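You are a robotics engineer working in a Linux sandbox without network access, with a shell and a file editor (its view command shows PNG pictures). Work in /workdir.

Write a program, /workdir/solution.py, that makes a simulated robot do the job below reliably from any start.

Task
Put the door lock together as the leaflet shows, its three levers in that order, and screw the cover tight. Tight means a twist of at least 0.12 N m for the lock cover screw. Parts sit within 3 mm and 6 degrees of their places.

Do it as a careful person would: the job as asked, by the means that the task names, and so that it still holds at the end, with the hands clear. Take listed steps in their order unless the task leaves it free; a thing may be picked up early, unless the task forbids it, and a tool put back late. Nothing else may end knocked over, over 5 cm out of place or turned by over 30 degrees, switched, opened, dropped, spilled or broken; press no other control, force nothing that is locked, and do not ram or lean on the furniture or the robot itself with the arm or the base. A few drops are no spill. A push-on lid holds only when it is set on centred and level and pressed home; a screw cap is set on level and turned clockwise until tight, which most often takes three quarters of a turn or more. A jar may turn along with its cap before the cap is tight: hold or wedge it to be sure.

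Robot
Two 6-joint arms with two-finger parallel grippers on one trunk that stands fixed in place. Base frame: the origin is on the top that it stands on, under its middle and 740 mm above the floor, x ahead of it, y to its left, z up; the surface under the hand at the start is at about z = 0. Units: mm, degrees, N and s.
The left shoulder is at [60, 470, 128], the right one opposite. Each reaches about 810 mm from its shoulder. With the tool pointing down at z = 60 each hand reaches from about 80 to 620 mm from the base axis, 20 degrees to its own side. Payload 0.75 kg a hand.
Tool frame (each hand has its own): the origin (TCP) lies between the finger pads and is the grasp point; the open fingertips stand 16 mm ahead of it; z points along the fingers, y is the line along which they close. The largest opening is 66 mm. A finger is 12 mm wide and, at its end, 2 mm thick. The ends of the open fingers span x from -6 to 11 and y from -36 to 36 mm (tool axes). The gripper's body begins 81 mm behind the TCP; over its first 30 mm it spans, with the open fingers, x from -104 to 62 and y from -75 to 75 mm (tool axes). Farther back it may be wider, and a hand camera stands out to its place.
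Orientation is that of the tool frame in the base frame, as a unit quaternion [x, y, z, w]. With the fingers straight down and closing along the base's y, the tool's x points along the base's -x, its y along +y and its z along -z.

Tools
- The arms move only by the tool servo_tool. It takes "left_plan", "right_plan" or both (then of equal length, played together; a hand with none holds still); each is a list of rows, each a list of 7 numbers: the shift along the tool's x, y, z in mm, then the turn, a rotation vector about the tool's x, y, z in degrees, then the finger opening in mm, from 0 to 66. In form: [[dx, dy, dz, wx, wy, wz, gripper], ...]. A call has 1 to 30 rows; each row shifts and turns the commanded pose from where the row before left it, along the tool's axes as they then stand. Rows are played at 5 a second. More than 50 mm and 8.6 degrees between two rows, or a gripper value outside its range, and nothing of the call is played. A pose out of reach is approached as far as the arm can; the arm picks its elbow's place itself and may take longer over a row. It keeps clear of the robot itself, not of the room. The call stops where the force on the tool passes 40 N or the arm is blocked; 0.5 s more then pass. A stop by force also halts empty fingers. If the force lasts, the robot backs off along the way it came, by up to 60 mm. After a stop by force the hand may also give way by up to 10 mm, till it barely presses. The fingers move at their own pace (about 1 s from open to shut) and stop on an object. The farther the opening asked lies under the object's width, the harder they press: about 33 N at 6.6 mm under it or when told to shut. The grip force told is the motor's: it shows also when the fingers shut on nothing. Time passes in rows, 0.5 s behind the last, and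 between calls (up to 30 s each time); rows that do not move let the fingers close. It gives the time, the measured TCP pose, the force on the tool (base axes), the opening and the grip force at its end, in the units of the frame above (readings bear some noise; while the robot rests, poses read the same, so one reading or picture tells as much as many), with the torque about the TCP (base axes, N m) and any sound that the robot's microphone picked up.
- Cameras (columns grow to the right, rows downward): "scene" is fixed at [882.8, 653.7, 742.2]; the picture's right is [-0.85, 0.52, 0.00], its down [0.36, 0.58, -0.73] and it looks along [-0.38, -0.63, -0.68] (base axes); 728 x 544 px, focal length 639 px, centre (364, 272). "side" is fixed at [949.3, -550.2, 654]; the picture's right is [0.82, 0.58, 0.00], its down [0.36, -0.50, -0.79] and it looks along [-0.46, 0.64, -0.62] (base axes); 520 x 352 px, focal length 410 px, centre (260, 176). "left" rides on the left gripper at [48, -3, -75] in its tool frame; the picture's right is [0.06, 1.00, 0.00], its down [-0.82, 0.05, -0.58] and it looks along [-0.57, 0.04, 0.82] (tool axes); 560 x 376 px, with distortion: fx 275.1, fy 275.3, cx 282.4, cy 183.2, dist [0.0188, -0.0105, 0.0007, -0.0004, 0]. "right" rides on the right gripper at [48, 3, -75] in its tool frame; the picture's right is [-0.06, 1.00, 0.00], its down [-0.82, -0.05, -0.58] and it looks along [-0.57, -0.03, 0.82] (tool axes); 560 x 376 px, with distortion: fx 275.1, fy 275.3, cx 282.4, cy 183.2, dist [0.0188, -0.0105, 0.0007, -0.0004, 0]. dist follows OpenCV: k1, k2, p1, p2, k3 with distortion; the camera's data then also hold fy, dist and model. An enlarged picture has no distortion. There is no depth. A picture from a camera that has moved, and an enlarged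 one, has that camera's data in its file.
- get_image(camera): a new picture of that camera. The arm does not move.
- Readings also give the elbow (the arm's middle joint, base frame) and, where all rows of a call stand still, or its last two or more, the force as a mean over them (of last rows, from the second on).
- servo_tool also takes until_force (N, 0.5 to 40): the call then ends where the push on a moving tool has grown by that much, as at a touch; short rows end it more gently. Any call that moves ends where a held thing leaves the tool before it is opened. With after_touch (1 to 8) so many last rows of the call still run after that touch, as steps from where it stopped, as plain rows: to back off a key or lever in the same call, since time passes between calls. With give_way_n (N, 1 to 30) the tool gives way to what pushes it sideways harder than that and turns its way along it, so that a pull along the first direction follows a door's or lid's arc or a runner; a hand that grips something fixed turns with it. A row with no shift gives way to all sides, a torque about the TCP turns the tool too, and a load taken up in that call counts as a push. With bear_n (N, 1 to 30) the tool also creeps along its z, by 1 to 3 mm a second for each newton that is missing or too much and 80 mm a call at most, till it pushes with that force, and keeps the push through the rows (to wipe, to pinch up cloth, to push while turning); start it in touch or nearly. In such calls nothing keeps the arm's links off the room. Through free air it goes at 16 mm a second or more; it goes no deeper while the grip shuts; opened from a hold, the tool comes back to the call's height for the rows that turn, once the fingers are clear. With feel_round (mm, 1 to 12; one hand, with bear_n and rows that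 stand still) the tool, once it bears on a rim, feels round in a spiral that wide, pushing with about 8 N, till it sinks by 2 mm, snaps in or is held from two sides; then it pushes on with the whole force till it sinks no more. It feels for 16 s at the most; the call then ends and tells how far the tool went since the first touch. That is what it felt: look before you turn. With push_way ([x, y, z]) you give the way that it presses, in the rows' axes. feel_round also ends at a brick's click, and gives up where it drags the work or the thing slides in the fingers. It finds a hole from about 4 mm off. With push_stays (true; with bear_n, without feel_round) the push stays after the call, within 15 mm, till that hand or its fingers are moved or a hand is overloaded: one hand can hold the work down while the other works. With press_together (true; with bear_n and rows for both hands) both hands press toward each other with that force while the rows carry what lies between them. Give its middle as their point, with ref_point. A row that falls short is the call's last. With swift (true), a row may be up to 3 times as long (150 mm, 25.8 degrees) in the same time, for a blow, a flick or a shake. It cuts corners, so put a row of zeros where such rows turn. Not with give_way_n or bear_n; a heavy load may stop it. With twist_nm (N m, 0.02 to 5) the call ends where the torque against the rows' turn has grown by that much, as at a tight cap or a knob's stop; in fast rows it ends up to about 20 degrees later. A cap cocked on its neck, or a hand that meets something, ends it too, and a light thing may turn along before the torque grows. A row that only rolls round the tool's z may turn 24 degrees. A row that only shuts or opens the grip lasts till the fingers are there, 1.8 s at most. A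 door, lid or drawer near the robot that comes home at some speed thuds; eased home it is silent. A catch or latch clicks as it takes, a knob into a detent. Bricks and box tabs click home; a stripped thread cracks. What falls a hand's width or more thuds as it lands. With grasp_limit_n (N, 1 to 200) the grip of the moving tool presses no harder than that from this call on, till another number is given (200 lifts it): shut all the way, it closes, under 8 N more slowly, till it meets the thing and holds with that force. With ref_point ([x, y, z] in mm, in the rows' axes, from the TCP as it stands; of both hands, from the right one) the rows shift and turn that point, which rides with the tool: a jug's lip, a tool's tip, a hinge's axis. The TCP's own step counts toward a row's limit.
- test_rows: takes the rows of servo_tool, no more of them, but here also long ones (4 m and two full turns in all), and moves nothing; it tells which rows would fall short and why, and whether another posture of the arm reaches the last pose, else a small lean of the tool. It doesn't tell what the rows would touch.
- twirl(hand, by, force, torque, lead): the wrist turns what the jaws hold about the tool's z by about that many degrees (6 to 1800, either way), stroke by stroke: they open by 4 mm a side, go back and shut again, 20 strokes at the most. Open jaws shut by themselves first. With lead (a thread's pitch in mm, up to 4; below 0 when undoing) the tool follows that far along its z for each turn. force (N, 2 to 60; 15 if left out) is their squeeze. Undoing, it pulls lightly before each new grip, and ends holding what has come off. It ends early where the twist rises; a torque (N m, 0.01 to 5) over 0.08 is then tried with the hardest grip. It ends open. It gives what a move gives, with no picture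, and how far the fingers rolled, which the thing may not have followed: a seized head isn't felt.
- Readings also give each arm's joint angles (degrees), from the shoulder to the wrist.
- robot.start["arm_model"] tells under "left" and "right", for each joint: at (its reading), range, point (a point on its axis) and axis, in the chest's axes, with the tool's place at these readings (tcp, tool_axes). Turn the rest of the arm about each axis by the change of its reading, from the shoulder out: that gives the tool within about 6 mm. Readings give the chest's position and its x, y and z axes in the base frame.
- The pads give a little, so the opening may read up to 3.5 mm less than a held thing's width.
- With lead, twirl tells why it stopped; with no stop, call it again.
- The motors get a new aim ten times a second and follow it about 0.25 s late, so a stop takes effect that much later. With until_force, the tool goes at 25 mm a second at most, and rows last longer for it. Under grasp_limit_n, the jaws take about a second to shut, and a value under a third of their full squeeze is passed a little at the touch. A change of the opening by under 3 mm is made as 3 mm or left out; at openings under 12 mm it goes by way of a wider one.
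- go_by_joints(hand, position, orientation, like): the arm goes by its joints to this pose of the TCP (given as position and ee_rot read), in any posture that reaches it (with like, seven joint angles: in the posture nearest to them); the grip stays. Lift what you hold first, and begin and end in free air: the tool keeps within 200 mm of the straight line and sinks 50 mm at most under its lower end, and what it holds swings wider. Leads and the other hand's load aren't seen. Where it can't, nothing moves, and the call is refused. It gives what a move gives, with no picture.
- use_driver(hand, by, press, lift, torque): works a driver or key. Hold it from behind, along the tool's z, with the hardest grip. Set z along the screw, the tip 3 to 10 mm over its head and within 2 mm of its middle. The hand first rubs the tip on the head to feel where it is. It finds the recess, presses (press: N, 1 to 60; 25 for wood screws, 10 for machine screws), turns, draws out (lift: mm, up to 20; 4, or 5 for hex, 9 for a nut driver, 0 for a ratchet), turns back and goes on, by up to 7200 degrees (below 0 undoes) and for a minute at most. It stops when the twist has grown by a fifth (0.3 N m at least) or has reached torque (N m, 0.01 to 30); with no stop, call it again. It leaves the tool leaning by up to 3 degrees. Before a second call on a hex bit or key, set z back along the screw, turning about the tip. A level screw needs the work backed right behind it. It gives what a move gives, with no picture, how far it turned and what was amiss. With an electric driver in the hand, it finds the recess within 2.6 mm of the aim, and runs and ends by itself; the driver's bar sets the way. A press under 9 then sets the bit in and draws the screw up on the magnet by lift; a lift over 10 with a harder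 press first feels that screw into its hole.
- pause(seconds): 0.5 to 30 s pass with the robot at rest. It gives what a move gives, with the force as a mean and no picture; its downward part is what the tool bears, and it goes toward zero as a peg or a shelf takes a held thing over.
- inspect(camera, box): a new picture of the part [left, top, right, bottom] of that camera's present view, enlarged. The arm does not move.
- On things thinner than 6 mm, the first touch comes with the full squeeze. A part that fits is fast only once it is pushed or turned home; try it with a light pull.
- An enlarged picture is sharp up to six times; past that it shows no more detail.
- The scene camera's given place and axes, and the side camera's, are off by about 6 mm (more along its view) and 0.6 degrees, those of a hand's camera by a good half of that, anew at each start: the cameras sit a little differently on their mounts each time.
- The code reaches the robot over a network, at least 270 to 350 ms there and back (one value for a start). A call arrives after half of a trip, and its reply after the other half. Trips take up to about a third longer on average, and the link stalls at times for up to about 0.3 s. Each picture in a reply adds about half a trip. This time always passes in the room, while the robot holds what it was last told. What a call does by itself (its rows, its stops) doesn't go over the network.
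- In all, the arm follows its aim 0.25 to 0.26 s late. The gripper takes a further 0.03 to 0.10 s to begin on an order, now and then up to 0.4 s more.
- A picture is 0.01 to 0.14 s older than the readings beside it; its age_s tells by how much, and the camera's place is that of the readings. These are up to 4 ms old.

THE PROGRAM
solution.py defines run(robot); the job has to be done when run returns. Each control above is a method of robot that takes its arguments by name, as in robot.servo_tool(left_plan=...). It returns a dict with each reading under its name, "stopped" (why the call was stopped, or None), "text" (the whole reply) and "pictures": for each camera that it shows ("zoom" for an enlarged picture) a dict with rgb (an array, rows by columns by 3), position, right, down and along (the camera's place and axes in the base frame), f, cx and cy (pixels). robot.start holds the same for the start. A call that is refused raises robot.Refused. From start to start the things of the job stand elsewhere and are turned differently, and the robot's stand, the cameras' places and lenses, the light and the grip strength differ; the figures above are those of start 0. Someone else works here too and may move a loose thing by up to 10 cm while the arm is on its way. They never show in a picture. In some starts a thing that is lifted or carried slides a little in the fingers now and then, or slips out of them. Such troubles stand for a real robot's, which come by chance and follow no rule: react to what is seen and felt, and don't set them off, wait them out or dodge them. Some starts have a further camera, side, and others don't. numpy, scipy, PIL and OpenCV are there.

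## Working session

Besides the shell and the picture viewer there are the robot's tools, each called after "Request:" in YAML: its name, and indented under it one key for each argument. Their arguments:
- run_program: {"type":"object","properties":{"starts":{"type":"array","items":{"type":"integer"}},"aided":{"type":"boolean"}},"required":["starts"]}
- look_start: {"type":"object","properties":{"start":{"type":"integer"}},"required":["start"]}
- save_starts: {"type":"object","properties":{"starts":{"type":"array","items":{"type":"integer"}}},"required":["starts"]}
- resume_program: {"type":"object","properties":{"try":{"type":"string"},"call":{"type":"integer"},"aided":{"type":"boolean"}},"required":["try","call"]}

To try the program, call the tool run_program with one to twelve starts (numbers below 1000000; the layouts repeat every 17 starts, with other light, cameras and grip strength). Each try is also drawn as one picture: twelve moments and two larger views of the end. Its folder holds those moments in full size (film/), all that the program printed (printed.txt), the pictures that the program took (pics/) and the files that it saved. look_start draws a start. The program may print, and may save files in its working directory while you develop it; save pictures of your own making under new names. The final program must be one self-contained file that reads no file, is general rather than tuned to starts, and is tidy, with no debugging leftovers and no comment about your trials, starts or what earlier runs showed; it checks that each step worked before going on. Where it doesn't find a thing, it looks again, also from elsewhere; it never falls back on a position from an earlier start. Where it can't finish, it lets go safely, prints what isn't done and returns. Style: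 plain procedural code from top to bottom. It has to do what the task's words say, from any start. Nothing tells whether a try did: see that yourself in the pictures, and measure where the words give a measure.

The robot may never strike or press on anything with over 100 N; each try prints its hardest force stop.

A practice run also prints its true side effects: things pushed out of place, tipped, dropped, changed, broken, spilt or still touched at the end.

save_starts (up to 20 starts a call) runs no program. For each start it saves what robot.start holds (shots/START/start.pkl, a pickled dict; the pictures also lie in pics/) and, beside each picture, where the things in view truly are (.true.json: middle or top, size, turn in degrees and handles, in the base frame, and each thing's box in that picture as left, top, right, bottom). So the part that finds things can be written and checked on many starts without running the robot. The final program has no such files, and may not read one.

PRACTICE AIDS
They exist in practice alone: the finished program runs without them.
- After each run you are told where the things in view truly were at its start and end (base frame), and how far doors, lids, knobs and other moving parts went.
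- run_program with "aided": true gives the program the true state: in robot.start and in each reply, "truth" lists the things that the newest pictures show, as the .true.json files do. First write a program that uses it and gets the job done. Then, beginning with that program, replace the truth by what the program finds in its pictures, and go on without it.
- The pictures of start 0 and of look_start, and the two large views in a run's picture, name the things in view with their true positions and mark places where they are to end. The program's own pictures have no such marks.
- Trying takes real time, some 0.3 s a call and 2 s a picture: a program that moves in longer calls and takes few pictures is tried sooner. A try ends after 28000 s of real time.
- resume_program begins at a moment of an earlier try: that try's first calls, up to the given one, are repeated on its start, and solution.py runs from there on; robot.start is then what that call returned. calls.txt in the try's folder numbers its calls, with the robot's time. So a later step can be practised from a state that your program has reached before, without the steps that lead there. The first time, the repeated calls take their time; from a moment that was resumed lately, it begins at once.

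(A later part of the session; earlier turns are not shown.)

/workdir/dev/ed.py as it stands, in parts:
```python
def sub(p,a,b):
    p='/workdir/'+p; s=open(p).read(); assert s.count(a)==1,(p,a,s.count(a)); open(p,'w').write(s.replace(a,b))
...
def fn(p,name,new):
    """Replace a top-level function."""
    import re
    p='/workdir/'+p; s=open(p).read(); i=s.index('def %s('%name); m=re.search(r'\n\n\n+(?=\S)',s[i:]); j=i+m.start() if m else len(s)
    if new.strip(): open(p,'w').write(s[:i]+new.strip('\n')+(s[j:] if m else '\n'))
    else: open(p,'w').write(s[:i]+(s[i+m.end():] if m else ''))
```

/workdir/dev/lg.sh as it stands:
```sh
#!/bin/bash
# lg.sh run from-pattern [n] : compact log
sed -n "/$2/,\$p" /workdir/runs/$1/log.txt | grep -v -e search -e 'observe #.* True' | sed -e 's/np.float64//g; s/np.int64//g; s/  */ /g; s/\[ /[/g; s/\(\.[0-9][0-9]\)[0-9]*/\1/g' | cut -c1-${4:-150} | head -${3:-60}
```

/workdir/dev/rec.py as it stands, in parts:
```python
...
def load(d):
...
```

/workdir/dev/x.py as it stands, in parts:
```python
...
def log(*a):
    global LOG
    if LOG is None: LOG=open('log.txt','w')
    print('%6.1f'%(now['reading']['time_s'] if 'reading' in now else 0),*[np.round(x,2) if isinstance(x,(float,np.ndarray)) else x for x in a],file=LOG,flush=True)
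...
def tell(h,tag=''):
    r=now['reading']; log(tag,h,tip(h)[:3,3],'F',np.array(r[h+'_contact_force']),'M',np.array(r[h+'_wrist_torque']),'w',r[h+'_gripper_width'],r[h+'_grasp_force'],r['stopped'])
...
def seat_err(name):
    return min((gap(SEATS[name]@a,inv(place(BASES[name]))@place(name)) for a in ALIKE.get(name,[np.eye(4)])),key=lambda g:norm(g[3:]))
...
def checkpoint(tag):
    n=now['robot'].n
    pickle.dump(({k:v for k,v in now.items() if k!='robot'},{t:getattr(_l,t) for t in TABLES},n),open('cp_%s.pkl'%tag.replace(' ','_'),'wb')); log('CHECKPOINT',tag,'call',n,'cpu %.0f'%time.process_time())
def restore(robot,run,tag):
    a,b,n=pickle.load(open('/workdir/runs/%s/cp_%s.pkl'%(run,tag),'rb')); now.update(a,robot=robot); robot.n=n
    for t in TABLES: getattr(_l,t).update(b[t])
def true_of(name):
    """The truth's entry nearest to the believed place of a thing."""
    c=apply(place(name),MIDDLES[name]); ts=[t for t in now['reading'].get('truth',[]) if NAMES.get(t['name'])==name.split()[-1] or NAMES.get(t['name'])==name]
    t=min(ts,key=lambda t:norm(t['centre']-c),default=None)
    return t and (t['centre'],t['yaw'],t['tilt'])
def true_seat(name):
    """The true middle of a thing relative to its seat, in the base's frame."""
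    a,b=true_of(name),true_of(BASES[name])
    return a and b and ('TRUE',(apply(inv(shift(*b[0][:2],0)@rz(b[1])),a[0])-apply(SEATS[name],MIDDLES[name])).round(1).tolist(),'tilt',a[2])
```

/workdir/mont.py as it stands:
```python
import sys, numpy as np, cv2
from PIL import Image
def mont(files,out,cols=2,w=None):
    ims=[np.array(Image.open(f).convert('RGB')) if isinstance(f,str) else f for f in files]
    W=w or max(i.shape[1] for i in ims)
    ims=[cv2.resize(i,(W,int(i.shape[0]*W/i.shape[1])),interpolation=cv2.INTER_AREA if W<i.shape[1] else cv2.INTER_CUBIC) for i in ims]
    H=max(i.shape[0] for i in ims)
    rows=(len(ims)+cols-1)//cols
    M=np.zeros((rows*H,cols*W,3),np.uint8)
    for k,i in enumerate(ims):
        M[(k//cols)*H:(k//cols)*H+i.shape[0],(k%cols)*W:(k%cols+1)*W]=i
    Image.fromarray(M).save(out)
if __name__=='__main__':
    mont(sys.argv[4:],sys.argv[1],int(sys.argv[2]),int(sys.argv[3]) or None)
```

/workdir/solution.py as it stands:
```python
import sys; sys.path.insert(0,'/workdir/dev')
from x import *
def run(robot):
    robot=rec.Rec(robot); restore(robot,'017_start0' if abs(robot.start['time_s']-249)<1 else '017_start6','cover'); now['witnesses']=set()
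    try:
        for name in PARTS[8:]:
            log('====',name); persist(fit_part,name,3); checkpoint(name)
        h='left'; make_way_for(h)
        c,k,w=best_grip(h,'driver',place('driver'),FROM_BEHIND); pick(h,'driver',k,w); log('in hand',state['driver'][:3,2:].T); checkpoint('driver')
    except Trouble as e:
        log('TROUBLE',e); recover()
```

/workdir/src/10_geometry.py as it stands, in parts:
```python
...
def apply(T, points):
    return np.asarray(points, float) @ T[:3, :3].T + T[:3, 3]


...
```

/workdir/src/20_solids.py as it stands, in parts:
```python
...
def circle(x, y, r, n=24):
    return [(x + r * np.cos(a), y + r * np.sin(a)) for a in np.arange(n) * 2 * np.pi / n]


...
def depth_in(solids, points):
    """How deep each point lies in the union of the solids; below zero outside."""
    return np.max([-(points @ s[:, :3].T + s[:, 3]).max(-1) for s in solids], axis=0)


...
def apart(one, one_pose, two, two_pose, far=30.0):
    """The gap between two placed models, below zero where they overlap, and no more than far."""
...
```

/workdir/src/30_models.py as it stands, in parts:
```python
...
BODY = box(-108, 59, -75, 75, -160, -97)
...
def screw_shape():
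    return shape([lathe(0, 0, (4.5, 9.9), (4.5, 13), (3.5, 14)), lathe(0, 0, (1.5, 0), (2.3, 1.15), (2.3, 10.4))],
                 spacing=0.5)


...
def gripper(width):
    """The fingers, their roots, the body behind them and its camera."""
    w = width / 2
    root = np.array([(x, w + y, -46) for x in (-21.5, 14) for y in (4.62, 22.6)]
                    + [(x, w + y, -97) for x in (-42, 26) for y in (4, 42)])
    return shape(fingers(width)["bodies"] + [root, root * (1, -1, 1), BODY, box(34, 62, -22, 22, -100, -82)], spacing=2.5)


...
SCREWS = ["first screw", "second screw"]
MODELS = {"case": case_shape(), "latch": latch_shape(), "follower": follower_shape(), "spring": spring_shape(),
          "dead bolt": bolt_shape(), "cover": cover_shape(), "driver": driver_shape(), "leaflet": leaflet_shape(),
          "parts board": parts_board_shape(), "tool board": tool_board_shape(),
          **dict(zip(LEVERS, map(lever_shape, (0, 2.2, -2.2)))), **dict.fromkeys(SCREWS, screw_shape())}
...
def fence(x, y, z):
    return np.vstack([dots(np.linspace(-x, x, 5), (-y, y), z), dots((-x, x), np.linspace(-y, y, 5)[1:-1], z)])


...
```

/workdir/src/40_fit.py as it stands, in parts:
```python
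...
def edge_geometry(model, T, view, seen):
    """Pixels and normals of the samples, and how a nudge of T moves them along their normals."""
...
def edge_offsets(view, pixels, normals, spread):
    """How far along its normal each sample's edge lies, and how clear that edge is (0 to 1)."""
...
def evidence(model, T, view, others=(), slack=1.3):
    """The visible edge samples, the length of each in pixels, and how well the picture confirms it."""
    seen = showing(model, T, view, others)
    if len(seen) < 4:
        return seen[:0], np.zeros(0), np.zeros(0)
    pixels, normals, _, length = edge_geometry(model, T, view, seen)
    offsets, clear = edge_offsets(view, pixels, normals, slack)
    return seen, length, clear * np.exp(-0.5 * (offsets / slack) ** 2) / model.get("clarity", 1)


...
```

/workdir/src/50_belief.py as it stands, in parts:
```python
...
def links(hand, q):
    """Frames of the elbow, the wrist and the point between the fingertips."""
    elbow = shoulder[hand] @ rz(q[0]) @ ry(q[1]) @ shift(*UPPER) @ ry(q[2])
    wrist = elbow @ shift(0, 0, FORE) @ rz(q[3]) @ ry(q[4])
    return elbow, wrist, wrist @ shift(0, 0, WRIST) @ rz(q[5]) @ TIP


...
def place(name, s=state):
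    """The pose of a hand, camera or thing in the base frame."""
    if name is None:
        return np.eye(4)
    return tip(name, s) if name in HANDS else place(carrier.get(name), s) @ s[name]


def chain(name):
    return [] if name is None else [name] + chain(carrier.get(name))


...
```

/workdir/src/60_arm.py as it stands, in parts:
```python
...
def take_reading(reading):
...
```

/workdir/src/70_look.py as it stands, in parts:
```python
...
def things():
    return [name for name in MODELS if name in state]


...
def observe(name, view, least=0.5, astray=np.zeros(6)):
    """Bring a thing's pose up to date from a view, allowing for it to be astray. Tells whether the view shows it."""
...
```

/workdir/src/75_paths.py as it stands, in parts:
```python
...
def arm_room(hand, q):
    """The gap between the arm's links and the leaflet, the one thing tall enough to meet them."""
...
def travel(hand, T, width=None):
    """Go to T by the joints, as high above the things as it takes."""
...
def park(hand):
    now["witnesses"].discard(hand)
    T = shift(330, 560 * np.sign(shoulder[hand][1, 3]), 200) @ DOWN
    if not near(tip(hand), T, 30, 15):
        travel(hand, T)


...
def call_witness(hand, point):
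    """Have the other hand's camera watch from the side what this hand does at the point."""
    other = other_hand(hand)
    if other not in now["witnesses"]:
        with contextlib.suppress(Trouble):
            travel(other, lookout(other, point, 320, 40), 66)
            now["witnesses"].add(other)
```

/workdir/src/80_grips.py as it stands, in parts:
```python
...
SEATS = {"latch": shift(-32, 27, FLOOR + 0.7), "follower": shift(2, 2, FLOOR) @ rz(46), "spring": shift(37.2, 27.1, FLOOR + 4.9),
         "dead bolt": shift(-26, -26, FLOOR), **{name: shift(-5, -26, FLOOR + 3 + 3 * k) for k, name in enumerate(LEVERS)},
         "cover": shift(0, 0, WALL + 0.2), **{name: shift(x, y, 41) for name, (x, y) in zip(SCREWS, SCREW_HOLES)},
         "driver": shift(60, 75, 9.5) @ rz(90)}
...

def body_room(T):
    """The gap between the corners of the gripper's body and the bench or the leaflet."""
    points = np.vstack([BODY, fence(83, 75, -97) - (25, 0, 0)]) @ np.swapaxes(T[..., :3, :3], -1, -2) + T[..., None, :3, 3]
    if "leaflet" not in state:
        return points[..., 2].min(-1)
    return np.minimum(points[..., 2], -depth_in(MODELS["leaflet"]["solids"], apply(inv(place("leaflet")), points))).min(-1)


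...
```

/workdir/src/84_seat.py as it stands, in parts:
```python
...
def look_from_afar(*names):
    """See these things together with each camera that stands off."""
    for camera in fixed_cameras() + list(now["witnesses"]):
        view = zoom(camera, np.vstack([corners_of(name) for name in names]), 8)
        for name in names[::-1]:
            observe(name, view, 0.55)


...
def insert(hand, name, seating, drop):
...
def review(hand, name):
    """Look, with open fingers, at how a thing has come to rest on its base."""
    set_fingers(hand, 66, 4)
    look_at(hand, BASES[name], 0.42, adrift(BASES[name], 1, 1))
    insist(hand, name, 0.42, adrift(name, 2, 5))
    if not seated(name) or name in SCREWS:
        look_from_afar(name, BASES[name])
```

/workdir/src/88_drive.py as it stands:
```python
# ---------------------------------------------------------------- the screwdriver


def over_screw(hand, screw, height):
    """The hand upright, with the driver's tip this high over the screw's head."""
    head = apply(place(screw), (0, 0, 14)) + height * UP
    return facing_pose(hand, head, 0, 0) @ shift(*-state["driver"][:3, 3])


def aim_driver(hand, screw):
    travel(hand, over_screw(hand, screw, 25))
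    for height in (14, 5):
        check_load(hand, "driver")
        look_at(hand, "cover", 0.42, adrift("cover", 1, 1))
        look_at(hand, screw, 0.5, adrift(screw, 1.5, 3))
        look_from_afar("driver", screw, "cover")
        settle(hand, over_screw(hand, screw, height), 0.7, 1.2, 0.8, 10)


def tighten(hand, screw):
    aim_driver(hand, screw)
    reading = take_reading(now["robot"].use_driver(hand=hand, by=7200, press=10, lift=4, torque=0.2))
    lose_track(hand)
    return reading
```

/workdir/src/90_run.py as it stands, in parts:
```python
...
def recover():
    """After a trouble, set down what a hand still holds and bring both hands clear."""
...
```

```bash
cd /workdir && dev/lg.sh 019_start0 . 150 170 | grep -v 'saw case'
```

```text
 249.0 ==== first screw
 249.0 best_grip left first screw ((4.56), (894), 14) lean 35 [-0. -0.45 11.26]
 249.0 best_grip left first screw ((4.56), (894), 14) lean 35 [-0. -0.45 11.26]
 276.8 observe #1 first screw left False share 0.35 len 762
 276.8 !! fit_part the first screw is not where it was
 281.8 LOCATE first screw [482.26 278.1 11.46]
 285.9 saw first screw left step [0. 0. 0. 0. 0. 0.] surprise 0 support 0.49
 285.9 ENTER #2 first screw left [482.45 277.77 11.16 -15.87 74.85]
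 285.9 best_grip left first screw ((4.56), (900), 14) lean 27 [-0. -0.52 11.33]
 285.9 best_grip left first screw ((4.56), (900), 14) lean 27 [-0. -0.52 11.33]
 301.5 saw first screw left step [-0.69 -0.71 1.34 2.65 5.47 -2.47] surprise 1 support 0.33
 303.4 settle True calls 0 [1.02 0.9 -3.1 -0.03 -0.16 0.05]
 303.4 saw first screw left step [-0.77 -1.07 0.97 0.71 1.66 -0.29] surprise 1 support 0.40
 307.0 settle True calls 1 [1.07 0.33 -0.27 0.01 -0.27 0.06]
 308.2 grasp left [475.79 268.13 12.8 ] F [-3.5 1.6 2.4] M [-0.05 -0.1 0.01] w 7.8 32.9 None
 310.3 saw first screw left step [-1.82 1.12 -0.45 -1.53 -0.33 -3.07] surprise 4 support 0.44
 310.3 seat_plan first screw cost 1.81 drop 0.0 lean 47
 320.4 saw first screw left step [-0.55 0.73 2.19 -0.19 2.4 0.47] surprise 6 support 0.52
 320.4 saw cover left step [0.1 -0.08 -0.18 -0.15 0.12 0.12] surprise 1 support 0.83
 320.4 observe #9 cover scene False share 0.52 len 256
 320.4 observe #10 first screw scene False share 0.00 len 0
 320.4 saw cover side step [2.43 -0.89 1. -0.28 -0.12 -0.33] surprise 10 support 0.63
 320.4 saw first screw side step [-0.12 -0.51 -1.24 -0.4 0.17 0.02] surprise 1 support 0.75
 320.4 observe #13 cover right False share 0.53 len 2620
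 320.4 observe #14 first screw right False share 0.52 len 138
 320.4 at seat first screw [-3.42 0.82 20.84 0.24 0.31 -0.12] ('TRUE', [-4.0, 1.0, 21.0], 'tilt', 3)
 324.8 saw first screw left step [0.76 0.14 2.87 -2.77 -2.2 0.99] surprise 6 support 0.35
 324.8 saw cover left step [0.15 0.88 -0.98 0.1 0.08 0.11] surprise 25 support 0.73
 324.8 observe #18 cover scene False share 0.54 len 269
 324.8 observe #19 first screw scene False share 0.00 len 0
 324.8 saw cover side step [0.99 -0.97 1.08 -0.22 -0.15 -0.13] surprise 1 support 0.72
 324.8 saw first screw side step [-0.23 -0.09 -0.16 0.02 -0.23 0.01] surprise 1 support 0.82
 324.8 saw cover right step [7.86 0.96 5.31 -0.55 -0.25 0.41] surprise 16 support 0.61
 324.8 saw first screw right step [-0.01 -0.37 -0.08 -0.09 0.04 -0.23] surprise 1 support 0.72
 324.8 at seat first screw [-0.69 -1.62 9.12 0.91 0.55 0.22] ('TRUE', [-1.0, -2.0, 10.0], 'tilt', 3)
 332.8 settle True calls 4 [-0.05 0.59 -0.59 0.09 -0.04 -0.12]
 334.0 sink first screw [0.47 0.18 5.27 0.12 -0.04 0.12] F [-0.1 -0.3 1.5] ('TRUE', [0.0, -0.0, 6.0], 'tilt', 2)
 335.3 sink first screw [-0.32 0.13 2.45 -0.01 0.03 -0.04] F [-3.8 2.4 0.6] ('TRUE', [-1.0, 1.0, 3.0], 'tilt', 2)
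 336.5 sink first screw [-0.43 1.37 2. 0.42 0.05 0.08] F [1.5 0. 3.6] ('TRUE', [-1.0, 1.0, 3.0], 'tilt', 2)
 337.8 sink first screw [-0.47 1.47 1.95 0.52 0.02 0.33] F [2.6 -1.5 7.1] ('TRUE', [-1.0, 2.0, 3.0], 'tilt', 2)
 339.0 sink first screw [-0.43 1.58 2. 0.69 0.16 0.4 ] F [3.3 -1.1 6.7] ('TRUE', [-1.0, 2.0, 3.0], 'tilt', 2)
 340.2 sink first screw [-0.26 1.37 2. 0.91 -0.01 0.34] F [3.9 -3.4 7.6] ('TRUE', [-1.0, 1.0, 3.0], 'tilt', 2)
 341.4 sink first screw [-0.05 1.26 2.01 0.92 0.06 0.19] F [3.1 -1.7 9.1] ('TRUE', [-1.0, 1.0, 3.0], 'tilt', 2)
 342.7 sink first screw [-0.08 0.84 1.88 0.85 0.13 0.22] F [2.3 -3. 7.9] ('TRUE', [-1.0, 1.0, 3.0], 'tilt', 2)
 344.0 sink first screw [0.24 -0.46 -0.85 0.56 0.08 0.18] F [2.7 -3.8 4.5] ('TRUE', [0.0, -0.0, 0.0], 'tilt', 0)
 344.0 saw first screw left step [0.04 0.68 3.48 -2.06 2. 2.71] surprise 2 support 0.30
 344.0 saw cover left step [0.7 -2.46 -1.34 0.37 0.07 -0.06] surprise 148 support 0.82
 344.0 saw cover scene step [0.5 -0.71 1.3 -0.26 -0.28 -0.41] surprise 8 support 0.54
 344.0 observe #28 first screw scene False share 0.00 len 0
 344.0 saw cover side step [-0.26 0.77 -0.45 -0.36 0.01 -0.06] surprise 2 support 0.69
 344.0 observe #30 first screw side False share 0.83 len 66
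 344.0 saw cover right step [-0.52 0.29 -0.03 -0.43 0.5 0.57] surprise 9 support 0.63
 344.0 saw first screw right step [0.21 -0.06 0.59 -0.03 0.11 0.1 ] surprise 1 support 0.69
 344.0 at seat first screw [0.2 2.39 -0.49 1.4 -0.35 0.44] ('TRUE', [0.0, -0.0, 0.0], 'tilt', 0)
 353.4 saw first screw left step [0.63 2.3 1.29 1.94 -2.2 -0.03] surprise 5 support 0.54
 353.4 observe #35 case scene False share 0.50 len 1325
 353.4 observe #36 first screw scene False share 0.00 len 0
 353.4 observe #37 case side False share 0.46 len 4312
 353.4 saw first screw side step [-0.48 -0.11 -0.05 0.45 -0.3 0.01] surprise 1 support 0.83
 353.4 saw first screw right step [0.38 -0.19 1.18 0.61 0.57 0.13] surprise 5 support 0.63
 353.4 REVIEW first screw True [0.02 0.72 -0.29 0.41 0.14 0.63]
 353.4 CHECKPOINT first screw call 247 cpu 34
 353.4 ==== second screw
 361.7 best_grip left second screw (inf, 0, 66) lean 76 [0. 0. 11.1]
 361.7 best_grip left second screw ((7.72), (3961), 30) lean 15 [0.62 -2.25 6.44]
 361.7 best_grip left second screw ((7.72), (3961), 30) lean 15 [0.62 -2.25 6.44]
 392.8 saw second screw left step [-0.04 0.63 0.91 -0.32 0.02 -0.68] surprise 1 support 0.36
 394.9 settle True calls 0 [0.65 1.32 -0.93 -0.09 -0.02 -0.09]
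 394.9 saw second screw left step [0.23 -0.15 1.48 0.72 0.28 -0.44] surprise 0 support 0.26
 400.8 settle True calls 3 [0.56 0.9 -0.14 -0.06 -0.05 0.2 ]
 402.3 grasp left [457.24 175.44 1.88] F [-0.9 -0.3 2.8] M [-0.04 -0.02 -0.04] w 13.0 32.9 None
 404.3 saw second screw left step [1.5 1.1 1.91 1.3 -8.18 0.82] surprise 9 support 0.25
 404.3 seat_plan second screw cost inf drop 0.0 lean 80
 404.3 put_plan second screw cost 5.95 [416.6 505.88 3.04 27.56 76. ]
 404.3 PUT DOWN second screw [416.6 505.88 3.04 27.56 76. ]
 419.8 settle True calls 1 [0.21 -0.38 -0.62 0.02 0.19 0.03]
 429.1 LOCATE second screw [416.09 506.77 3.69]
 434.3 saw second screw left step [0. 0. 0. 0. 0. 0.] surprise 0 support 0.48
 434.3 ENTER #44 second screw left [416.05 506.47 2.03 19.66 74.33]
 434.3 best_grip left second screw ((3.32), (906), 24) lean 18 [-0. -0.58 11.41]
 440.4 saw second screw left step [-0.31 -1.11 3.05 1.92 0.18 1.11] surprise 1 support 0.26
 442.4 settle True calls 0 [-1.51 0.81 -3.97 -0.04 0.46 0.01]
 442.4 saw second screw left step [0.46 -0.91 0.98 -0.11 0.46 0.2 ] surprise 0 support 0.29
 445.9 settle True calls 1 [0.4 0.82 0.32 0.03 0.02 0.15]
 447.3 grasp left [417.53 495.37 2.89] F [-1.1 -1. 2. ] M [0. -0.08 0.02] w 7.8 32.9 None
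 449.3 saw second screw left step [-0.8 -0.91 0.54 -1.23 4.12 -6.22] surprise 3 support 0.38
 449.3 seat_plan second screw cost 3.29 drop 0.0 lean 56
 449.3 put_plan second screw cost 5.80 [415.2 495.2 2.79 135. 76. ]
 461.4 saw second screw left step [0.2 0.44 0.81 0.92 -1.07 -0.76] surprise 1 support 0.37
 461.4 saw cover left step [-0.24 1. -0.39 0.35 -0.13 0.14] surprise 30 support 0.74
 461.4 saw cover scene step [-1.37 -3.78 -2.76 -0.29 -0.39 -0.05] surprise 18 support 0.63
 461.4 observe #52 second screw scene False share 0.00 len 0
 461.4 saw cover side step [0.79 -1.14 1.11 -0.27 0.17 -0.22] surprise 2 support 0.69
 461.4 saw second screw side step [-0.04 0.12 -0.42 0.3 -0.14 -0.11] surprise 0 support 0.76
 461.4 saw cover right step [0.73 -0.31 1.64 -0.13 0.03 0.52] surprise 3 support 0.64
 461.4 saw second screw right step [0.14 0.15 -0.15 0.56 -0.02 0.21] surprise 0 support 0.60
 461.4 at seat second screw [-4.49 1.48 24.16 -0.32 1.75 -0.91] ('TRUE', [-4.0, 1.0, 24.0], 'tilt', 1)
 466.4 saw second screw left step [0.44 0.53 1.54 -0.82 -0.94 -1.14] surprise 1 support 0.35
 466.4 saw cover left step [0.19 0.82 0.6 -0.35 -0.47 0.57] surprise 12 support 0.78
 466.4 saw cover scene step [-1.65 -2.25 -2.53 0.17 -0.22 -0.04] surprise 3 support 0.62
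 466.4 observe #61 second screw scene False share 0.00 len 0
 466.4 saw cover side step [0.62 -0.81 0.88 -0.07 0.08 -0.16] surprise 2 support 0.70
 466.4 saw second screw side step [0.08 0.14 -0.09 0.05 0.04 -0.06] surprise 0 support 0.70
 466.4 saw cover right step [-0.47 -0.17 0.73 -0.02 0.22 0.45] surprise 12 support 0.66
 466.4 saw second screw right step [-0.35 -0.17 0.02 0.4 -0.45 0.08] surprise 2 support 0.64
 466.4 at seat second screw [1.57 -0.81 8.29 0. 0.11 -0.28] ('TRUE', [2.0, -2.0, 9.0], 'tilt', 2)
 473.4 settle True calls 3 [0.27 -0.51 0.26 -0.25 -0.19 0.02]
 474.6 sink second screw [-0.7 -0.51 2.22 -0.21 0.13 0.44] F [1.5 -0.5 1.2] ('TRUE', [0.0, -1.0, 3.0], 'tilt', 2)
 475.8 sink second screw [-0.48 -0.19 1.42 -0.02 -0.19 0.3 ] F [-4.9 4.7 6.6] ('TRUE', [0.0, 1.0, 2.0], 'tilt', 4)
 477.0 sink second screw [-0.61 -0.04 1.45 0.11 -0.09 0.27] F [-1.9 2.8 13.8] ('TRUE', [0.0, 1.0, 2.0], 'tilt', 4)
 478.3 sink second screw [-0.76 -0.06 1.5 0.3 0.11 0.22] F [-0.9 3.5 14. ] ('TRUE', [0.0, 1.0, 2.0], 'tilt', 4)
 479.5 sink second screw [-0.83 -0.02 1.49 0.28 0.22 0.37] F [-2.5 4.9 17.1] ('TRUE', [0.0, 1.0, 2.0], 'tilt', 4)
 480.8 sink second screw [-0.88 0.02 1.6 0.35 0.39 0.37] F [-1.9 3.9 16.3] ('TRUE', [0.0, 1.0, 2.0], 'tilt', 4)
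 482.0 sink second screw [-0.91 0.08 1.53 0.43 0.46 0.42] F [-1.8 4.5 16.3] ('TRUE', [0.0, 1.0, 2.0], 'tilt', 4)
 483.2 sink second screw [-0.83 0.11 1.56 0.59 0.62 0.25] F [-0.1 3.9 15.3] ('TRUE', [0.0, 1.0, 2.0], 'tilt', 4)
 483.2 saw second screw left step [-0.33 0.24 1.67 0.31 2.58 1.15] surprise 3 support 0.27
 483.2 saw cover left step [-0.17 0.92 0.23 0.12 -0.18 0.39] surprise 16 support 0.80
 483.2 saw cover scene step [-1.35 -1.81 -2.26 0.05 -0.3 -0.11] surprise 3 support 0.63
 483.2 observe #70 second screw scene False share 0.00 len 0
 483.2 saw cover side step [0.63 -0.78 0.78 -0.09 0.04 -0.22] surprise 1 support 0.69
 483.2 observe #72 second screw side False share 0.80 len 65
 483.2 saw cover right step [0.08 -0.41 0.17 -0.13 0.1 0.19] surprise 1 support 0.66
 483.2 saw second screw right step [-0.07 -0.1 -0.17 0.66 -0.41 0.06] surprise 0 support 0.75
 483.2 at seat second screw [-0.71 0.34 1.56 0.08 0.73 0.23] ('TRUE', [0.0, 1.0, 2.0], 'tilt', 4)
 487.9 saw second screw left step [0.16 0.18 1.05 -0.89 0.13 0.99] surprise 1 support 0.47
 487.9 saw cover left step [0.4 0.4 1.06 -0.27 -0.44 0.35] surprise 14 support 0.74
 487.9 saw cover scene step [-1.6 -2.13 -2.48 0.05 -0.28 -0. ] surprise 2 support 0.64
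 487.9 observe #79 second screw scene False share 0.00 len 0
 487.9 saw cover side step [0.48 -0.67 0.63 -0.02 0.05 -0.13] surprise 1 support 0.70
 487.9 saw second screw side step [0.11 0.16 0.13 -0.33 0.12 -0.01] surprise 1 support 0.70
 487.9 saw cover right step [0.21 0.06 0.52 0. 0.18 0.21] surprise 13 support 0.64
 487.9 saw second screw right step [-0.07 0.01 0.26 -0.03 0.32 0.15] surprise 1 support 0.73
 487.9 at seat second screw [0.45 1.2 11.12 0.72 0.02 0.26] ('TRUE', [1.0, 1.0, 11.0], 'tilt', 3)
 497.2 settle True calls 5 [0.14 0.7 -0.54 0.2 0.13 0.2 ]
 498.4 sink second screw [-0.96 -0.08 3.44 -0.29 0.08 0.17] F [-0.4 -0.2 2.3] ('TRUE', [0.0, 0.0, 3.0], 'tilt', 2)
 499.7 sink second screw [-0.34 0.24 1.37 -0.01 0.01 0.09] F [0.2 1.1 7.9] ('TRUE', [0.0, 0.0, 1.0], 'tilt', 1)
 500.9 sink second screw [-0.47 0.31 1.52 0.11 0.03 0.2 ] F [0.4 0.3 9.4] ('TRUE', [0.0, 0.0, 1.0], 'tilt', 1)
 502.1 sink second screw [-0.57 0.31 1.61 0.11 0.03 0.2 ] F [-2.1 1.8 10.5] ('TRUE', [0.0, 0.0, 2.0], 'tilt', 1)
 503.4 sink second screw [-0.91 0.47 1.94 0.17 0.02 0.39] F [-2.4 1.9 14.6] ('TRUE', [0.0, 0.0, 2.0], 'tilt', 1)
 504.7 sink second screw [-1.09 0.62 2.14 0.52 0.27 0.38] F [-1.1 2.8 16.3] ('TRUE', [0.0, 0.0, 2.0], 'tilt', 1)
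 505.9 sink second screw [-1.1 0.79 1.93 0.54 0.6 0.46] F [-1.2 0.7 13.9] ('TRUE', [0.0, 0.0, 2.0], 'tilt', 1)
```

```bash
cd /workdir && dev/lg.sh 019_start0 ' 505.9' 400 170 | grep -v -e 'saw ' -e observe | awk '!/sink/ || NR%2==0' | head -70
```

```text
 507.1 sink second screw [-0.39 0.45 1.76 0.69 0.95 0.31] F [3.7 -1.8 11.8] ('TRUE', [0.0, 0.0, 2.0], 'tilt', 1)
 508.4 at seat second screw [-0.05 0.04 2.17 1.08 0.86 0.04] ('TRUE', [0.0, 0.0, 2.0], 'tilt', 1)
 513.0 at seat second screw [-0.94 -0.83 11.68 -0.19 0.24 -0.14] ('TRUE', [0.0, -1.0, 12.0], 'tilt', 1)
 518.8 settle True calls 2 [-0.43 0.06 0.49 -0.07 0.04 -0.04]
 521.4 sink second screw [-0.61 0.15 1.73 -0. 0. 0.32] F [0. 0.7 7.1] ('TRUE', [0.0, 0.0, 2.0], 'tilt', 2)
 523.8 sink second screw [-0.7 0.3 1.99 0.2 0.02 0.26] F [-2.5 3.6 15.6] ('TRUE', [0.0, 0.0, 2.0], 'tilt', 2)
 526.3 sink second screw [-0.82 0.34 2.35 0.43 0.32 0.36] F [-1.5 1.6 15.7] ('TRUE', [0.0, 0.0, 3.0], 'tilt', 1)
 528.7 sink second screw [-0.36 0.23 2.76 0.83 0.79 0.28] F [0.9 0.4 14.4] ('TRUE', [1.0, 0.0, 3.0], 'tilt', 1)
 528.7 at seat second screw [-0.3 0.1 2.5 -0.36 1.16 -0.14] ('TRUE', [1.0, 0.0, 3.0], 'tilt', 1)
 533.4 at seat second screw [1.08 -0.25 12.7 -0.46 0.42 0.19] ('TRUE', [2.0, -1.0, 13.0], 'tilt', 1)
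 541.3 settle True calls 4 [0.19 -0.22 -1.02 -0.23 -0.15 0.17]
 542.6 sink second screw [-1.36 0.07 7.15 0.36 0.21 0.47] F [-0.1 -0.8 10. ] ('TRUE', [0.0, -1.0, 7.0], 'tilt', 2)
 545.1 sink second screw [-1.11 0.13 7.04 0.29 0.04 0.47] F [-3.5 3. 15.4] ('TRUE', [0.0, -1.0, 7.0], 'tilt', 2)
 547.6 sink second screw [-1.75 0.46 7.1 0.57 0.62 0.72] F [-0.3 1.6 15.6] ('TRUE', [0.0, 0.0, 7.0], 'tilt', 1)
 550.1 sink second screw [-1.86 0.58 7.35 0.78 0.97 0.76] F [0.3 1.9 16.3] ('TRUE', [0.0, 0.0, 8.0], 'tilt', 1)
 551.4 at seat second screw [0.06 -0.43 7.35 0.2 0.76 0.2 ] ('TRUE', [1.0, -1.0, 8.0], 'tilt', 1)
 555.8 at seat second screw [1.19 -0.69 8.76 -0.36 -0.06 0.12] ('TRUE', [2.0, -1.0, 9.0], 'tilt', 2)
 561.4 settle True calls 2 [0.49 -0.28 -0.04 -0.05 0.09 0.03]
 563.9 sink second screw [-1.07 0.66 8.33 0.61 0.63 0.26] F [-0.1 -1.7 12.8] ('TRUE', [0.0, 0.0, 9.0], 'tilt', 2)
 566.3 sink second screw [-1.32 0.79 8.47 0.79 1.01 0.39] F [0.1 1.8 17.1] ('TRUE', [0.0, 0.0, 9.0], 'tilt', 2)
 568.8 sink second screw [-0.67 0.51 8.42 0.69 1.07 0.14] F [2.4 -0.9 14. ] ('TRUE', [1.0, -1.0, 9.0], 'tilt', 2)
 570.0 at seat second screw [-0.3 0.05 8.42 0.41 0.97 0.17] ('TRUE', [1.0, -1.0, 9.0], 'tilt', 2)
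 570.0 !! fit_part the second screw does not go down into its seat
 574.9 put_plan second screw cost 3.20 [414.12 496.6 2.47 120. 76. ]
 574.9 PUT DOWN second screw [414.12 496.6 2.47 120. 76. ]
 590.0 settle True calls 1 [0.85 -1.3 0.49 -0.26 -0.15 -0.23]
 599.3 LOCATE second screw [413.42 498.28 1.85]
 608.6 ENTER #147 second screw left [414.71 499.07 2.18 125.6 76.44]
 608.6 best_grip left second screw ((3.25), (900), 24) lean 29 [-0. -0.52 11.33]
 622.9 settle True calls 0 [0.12 0.41 -1.24 0.14 -0.09 -0.06]
 626.3 settle True calls 1 [0.01 0.36 -0.22 0.16 0.21 0.06]
 627.8 grasp left [421.9 504.99 3.23] F [-0.5 0.1 2.2] M [0.01 0.05 -0.08] w 7.8 32.9 None
 629.9 seat_plan second screw cost 2.46 drop 0.0 lean 48
 645.9 at seat second screw [-2.17 1.97 20.88 0.24 -0.56 0.53] ('TRUE', [-1.0, 1.0, 21.0], 'tilt', 1)
 650.7 at seat second screw [0.33 -0.84 8.28 -0.09 0.08 -1.02] ('TRUE', [1.0, -1.0, 9.0], 'tilt', 0)
 658.8 settle True calls 4 [-0.47 0.17 1.24 -0.05 -0.11 -0.04]
 661.2 sink second screw [-0.7 -0.01 -0.5 -0.03 -0.03 0.08] F [-1.8 -0.2 4.2] ('TRUE', [0.0, 0.0, 0.0], 'tilt', 0)
 661.2 at seat second screw [-0.65 0.38 -0.36 -0.1 -0.24 0.29] ('TRUE', [0.0, 0.0, 0.0], 'tilt', 0)
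 670.7 REVIEW second screw True [-0.01 0.06 0.27 -0.03 0.49 -1.21]
 670.7 CHECKPOINT second screw call 462 cpu 88
 678.0 best_grip left driver ((0.00), (1), 47) lean 2 [3.5 -0. 64. ]
 683.8 settle True calls 0 [-0.8 -1.88 -1.57 -0.18 -0.23 -0.25]
 692.2 settle True calls 5 [-0.44 -0.23 0.37 0.09 0.15 0.07]
 693.4 grasp left [372.3 349.37 72.13] F [-3.3 1.6 -0.4] M [-0.05 0.02 -0.01] w 30.4 33.0 None
 695.8 in hand [[0.02 -0. -1. ]
 [-3.35 0.17 62.77]]
 695.8 CHECKPOINT driver call 476 cpu 88
```

```bash
cd /workdir/runs/019_start0 && python ../../mont.py /tmp/m.jpg 4 420 v001.jpg v003.jpg v004.jpg v005.jpg v013.jpg v014.jpg v023.jpg v032.jpg v040.jpg v041.jpg v042.jpg v045.jpg v046.jpg v047.jpg v057.jpg v074.jpg
```

```text
(no output)
```

View /tmp/m.jpg

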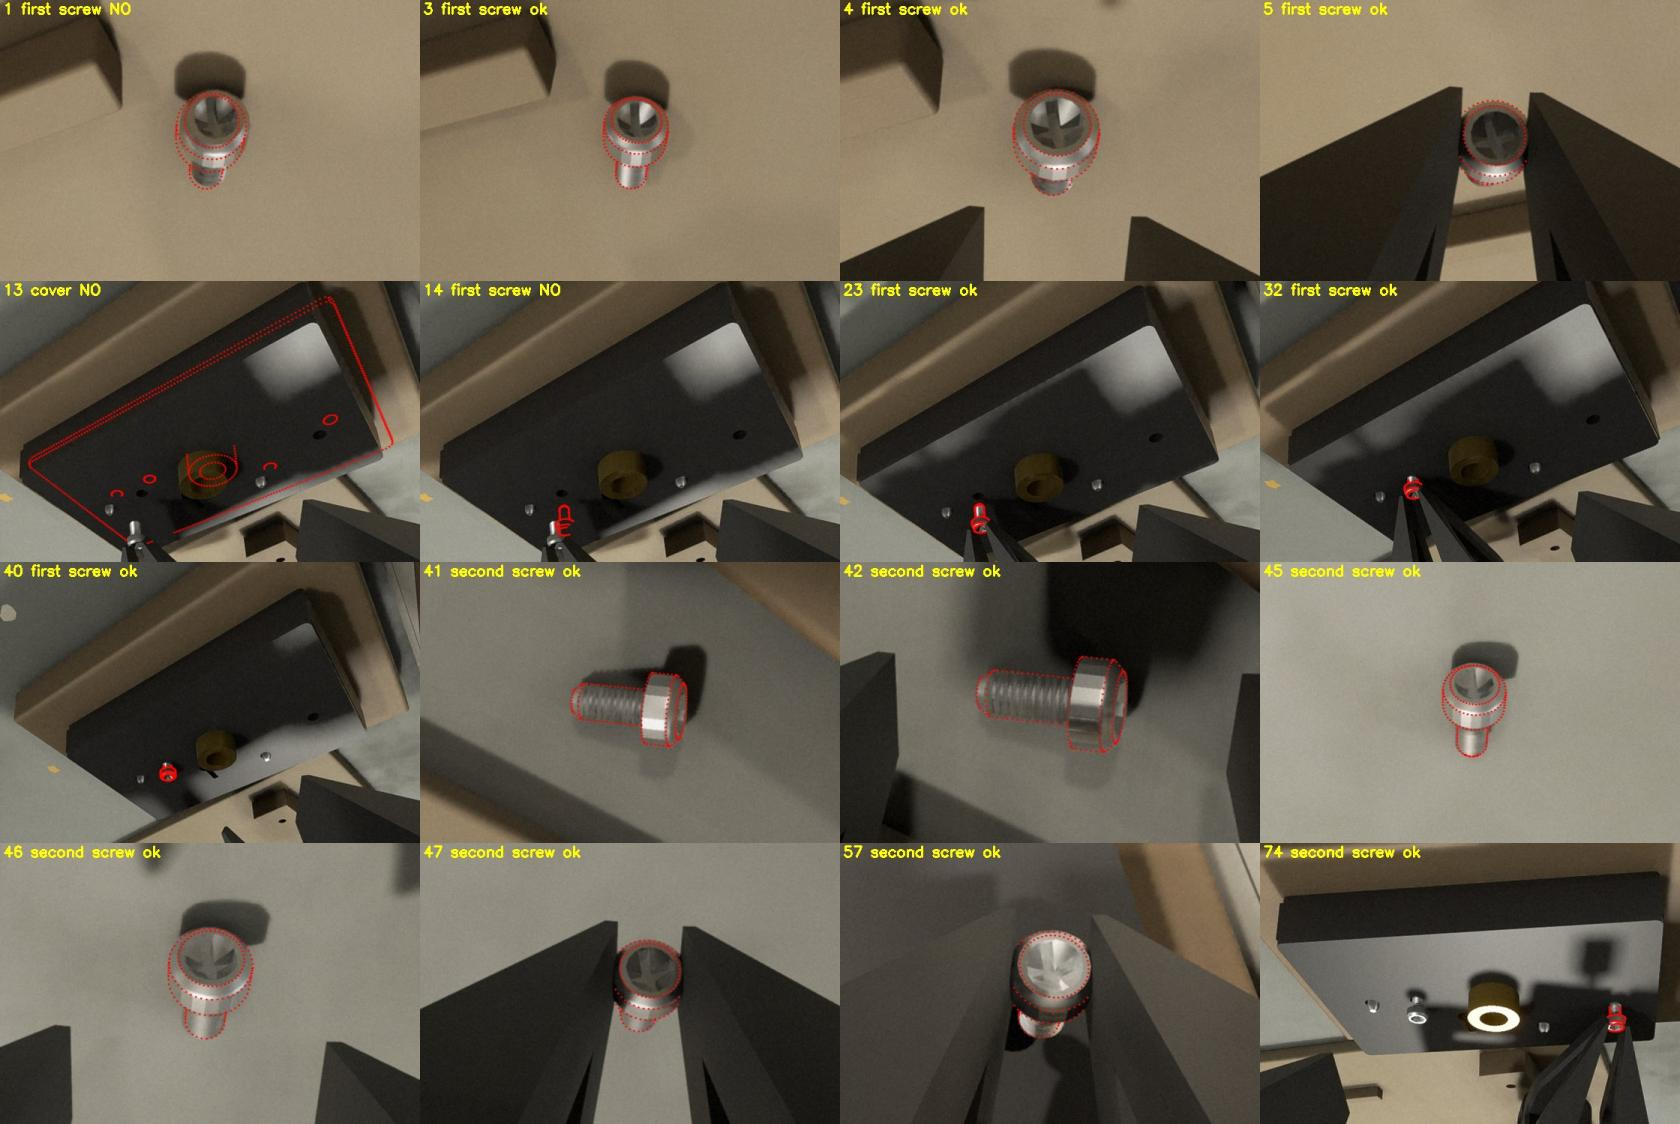

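```bash
cd /workdir && ls runs/019_start0/film; cat > /tmp/a.py <<'E'
import sys; sys.path.insert(0,'/workdir/dev')
from x import *
L=rec.load('runs/019_start0')
class R: pass
restore(R(),'019_start0','second_screw')
for i,(n,k,r,t) in enumerate(L):
    if n=='servo_tool' and any(abs(r['time_s']-t)<.2 for t in (478.3,503.4,547.6,566.3,661.2)):
        take_reading(r); T=tip('left'); e,w,_=links('left',joints['left'])
        print(r['time_s'],T[:3,3],'z',T[:3,2],'x',T[:3,0],'wrist',w[:3,3],'elbow',e[:3,3],'M',r['left_wrist_torque'],'F',r['left_contact_force'])
        print('   ',{n:round(apart(gripper(8),T,MODELS[n],place(n),60),1) for n in ('driver','tool board','leaflet','case','cover')},'arm',arm_room('left',joints['left']))
E
python /tmp/a.py
```

```text
00_0s.png
01_25s.png
02_52s.png
03_85s.png
04_111s.png
05_150s.png
06_200s.png
07_249s.png
08_338s.png
09_440s.png
10_572s.png
11_696s.png
478.3 [321.62  93.16  54.89] z [-0.28 -0.79 -0.55] x [-0.09 -0.54  0.83] wrist [379.03 267.6  169.46] elbow [201.76 380.06 383.76] M [1.92, -0.56, 0.33] F [-0.9, 3.5, 14.0]
    {'driver': np.float64(47.4), 'tool board': np.float64(-10.3), 'leaflet': np.float64(19.2), 'case': np.float64(5.9), 'cover': np.float64(4.2)} arm 76.15829855290241
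503.4 [321.58  93.34  54.68] z [-0.28 -0.79 -0.55] x [-0.09 -0.55  0.83] wrist [379.4  267.1  170.04] elbow [201.7  379.99 383.77] M [2.13, -0.62, 0.73] F [-2.4, 1.9, 14.6]
    {'driver': np.float64(46.7), 'tool board': np.float64(-10.2), 'leaflet': np.float64(19.4), 'case': np.float64(5.6), 'cover': np.float64(4.0)} arm 76.10767126437949
547.6 [321.71  94.15  60.22] z [-0.27 -0.81 -0.51] x [-0.09 -0.51  0.85] wrist [377.59 273.35 168.12] elbow [201.27 382.53 384.89] M [2.07, -0.63, 0.42] F [-0.3, 1.6, 15.6]
    {'driver': np.float64(47.7), 'tool board': np.float64(-9.9), 'leaflet': np.float64(17.6), 'case': np.float64(10.7), 'cover': np.float64(9.1)} arm 77.65522761381655
566.3 [321.31  93.96  61.85] z [-0.28 -0.82 -0.51] x [-0.1  -0.5   0.86] wrist [378.08 274.07 167.72] elbow [201.7  382.72 384.72] M [2.31, -0.76, 0.3] F [0.1, 1.8, 17.1]
    {'driver': np.float64(47.8), 'tool board': np.float64(-9.2), 'leaflet': np.float64(16.7), 'case': np.float64(12.2), 'cover': np.float64(10.8)} arm 77.79467202063442
661.2 [321.49  94.4   51.89] z [-0.13 -0.73 -0.68] x [-0.11 -0.67  0.74] wrist [347.02 255.63 194.63] elbow [171.94 386.39 400.17] M [-0.09, -0.04, -0.06] F [-1.8, -0.2, 4.2]
    {'driver': np.float64(38.4), 'tool board': np.float64(8.8), 'leaflet': np.float64(20.5), 'case': np.float64(3.8), 'cover': np.float64(2.0)} arm 80.05265412777145
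```

```bash
cd /workdir && cat > /tmp/e.py <<'E'
import sys; sys.path.insert(0,'/workdir/dev')
from ed import *
fn('src/80_grips.py','body_room','''def relief(points):
    """The height of what stands on the bench around these points, the case and the leaflet apart."""
    heights = np.zeros((400, 250), np.uint8)
    bodies = [apply(place(name), body) for name in things() if not set(chain(name)) & {"case", "leaflet", *HANDS}
              for body in MODELS[name]["bodies"]]
    for body in sorted(bodies, key=lambda body: body[:, 2].max()):
        cv2.fillConvexPoly(heights, cv2.convexHull((body[:, :2] / 4 + (0, 200)).round().astype(np.int32)), body[:, 2].max())
    cells = np.nan_to_num(points[..., :2] / 4 + (0, 200)).round().astype(int).clip(0, (249, 399))
    return cv2.dilate(heights, np.ones((7, 7)))[cells[..., 1], cells[..., 0]]


def body_room(T):
    """The gap between the corners of the gripper's body and the bench, the leaflet or the things that stand about."""
    points = np.vstack([BODY, fence(83, 75, -97) - (25, 0, 0)]) @ np.swapaxes(T[..., :3, :3], -1, -2) + T[..., None, :3, 3]
    gaps = points[..., 2] - (relief(points) - 10.0).clip(0)
    if "leaflet" in state:
        gaps = np.minimum(gaps, -depth_in(MODELS["leaflet"]["solids"], apply(inv(place("leaflet")), points)))
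    return gaps.min(-1)''')
sub('src/30_models.py','''(2.3, 10.4))],
                 spacing=0.5)''','''(2.3, 10.4))],
                 [rim(circle(0, 0, 2.95), 14)], spacing=0.5)''')
sub('src/40_fit.py','''    pixels, normals, _, length = edge_geometry(model, T, view, seen)
    offsets, clear = edge_offsets(view, pixels, normals, slack)''','''    pixels, normals, _, length = edge_geometry(model, T, view, seen)
    slack = max(slack, 0.12 * view["f"] / norm(view["pose"][:3, 3] - T[:3, 3]))
    offsets, clear = edge_offsets(view, pixels, normals, slack)''')
sub('src/84_seat.py','observe(name, view, 0.55)','observe(name, view, 0.55 if name in SCREWS else 0.48)')
sub('src/88_drive.py','''    travel(hand, over_screw(hand, screw, 25))
''','''    travel(hand, over_screw(hand, screw, 25))
    call_witness(hand, place(screw)[:3, 3])
''')
E
python /tmp/e.py; sed -n '475,478p' runs/019_start0/calls.txt; cat > solution.py <<'E'
import sys; sys.path.insert(0,'/workdir/dev')
from x import *
def run(robot):
    robot=rec.Rec(robot); restore(robot,'019_start0','driver'); h='left'
    try:
        for s in SCREWS:
            for k in range(3):
                r=tighten(h,s); log(r['stopped'],{k:v for k,v in r.items() if not k.startswith(('left_','right_','chest','text','truth','pictures'))}); log(r['text'].split('chest axes')[1]); tell(h)
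                look_from_afar('driver',s,'cover'); log(s,seat_err(s),true_seat(s),'in hand',state['driver'][:3,2:].T.ravel(),true_of('driver'))
                if true_seat(s)[1][2]<-4: break
            checkpoint(s)
        insert(h,'driver',SEATS['driver'],0); review(h,'driver')
    except Trouble as e:
        log('TROUBLE',e); recover()
    for h in HANDS: park(h)
E
```

```text
475 695.8 s servo_tool
476 696.1 s inspect
```

Request:
resume_program:
  try: "019_start0"
  call: 476
  aided: true

```text
start 0: the program ran to its end; ended at 840 s after 68 calls; force stops 0; side effects: none; picture: runs/020_start0/film.png
truly, at the start (base frame, mm): rim lock case middle [482.0, 22.0, 25.0], turned -151.0 degrees; latch bolt middle [326.0, -237.0, 14.0], turned 140.0 degrees; latch spring middle [382.0, -165.0, 14.0], turned 77.0 degrees; spindle follower middle [405.0, -319.0, 17.0], turned -101.0 degrees; dead bolt middle [430.0, -220.0, 25.0], turned 90.0 degrees; brass lock lever middle [530.0, -272.0, 19.0], turned 90.0 degrees; blued lock lever middle [485.0, -272.0, 19.0], turned 90.0 degrees; copper lock lever middle [575.0, -272.0, 19.0], turned 90.0 degrees; lock cover middle [500.0, 390.0, 19.0], turned -101.0 degrees; lock cover screw middle [483.0, 269.0, 13.0], turned 119.0 degrees; lock cover screw middle [458.0, 172.0, 4.0], turned 117.0 degrees; lock leaflet middle [179.0, 97.0, 133.0], turned 91.0 degrees; short screwdriver middle [380.0, 346.0, 57.0], turned -78.0 degrees; lock cover board middle [461.0, 299.0, 23.0], turned 97.0 degrees; lock parts board middle [470.0, -220.0, 9.0], turned 90.0 degrees
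truly, at the end (base frame, mm): rim lock case middle [378.0, 83.0, 25.0], turned 180.0 degrees; latch bolt middle [326.0, -237.0, 14.0], turned 140.0 degrees; latch spring middle [382.0, -165.0, 14.0], turned 77.0 degrees; spindle follower middle [405.0, -319.0, 17.0], turned -101.0 degrees; dead bolt middle [430.0, -220.0, 25.0], turned 90.0 degrees; brass lock lever middle [530.0, -272.0, 19.0], turned 90.0 degrees; blued lock lever middle [485.0, -272.0, 19.0], turned 90.0 degrees; copper lock lever middle [575.0, -272.0, 19.0], turned 90.0 degrees; lock cover middle [378.0, 83.0, 51.0], turned 179.0 degrees; lock cover screw middle [410.0, 80.0, 48.0], turned 128.0 degrees; short screwdriver middle [390.0, 513.0, 9.0], turned 121.0 degrees; lock cover board middle [462.0, 298.0, 23.0], turned 97.0 degrees; laser level middle [230.0, 870.0, 95.0], turned -90.0 degrees; lock parts board middle [470.0, -220.0, 9.0], turned 90.0 degrees
```

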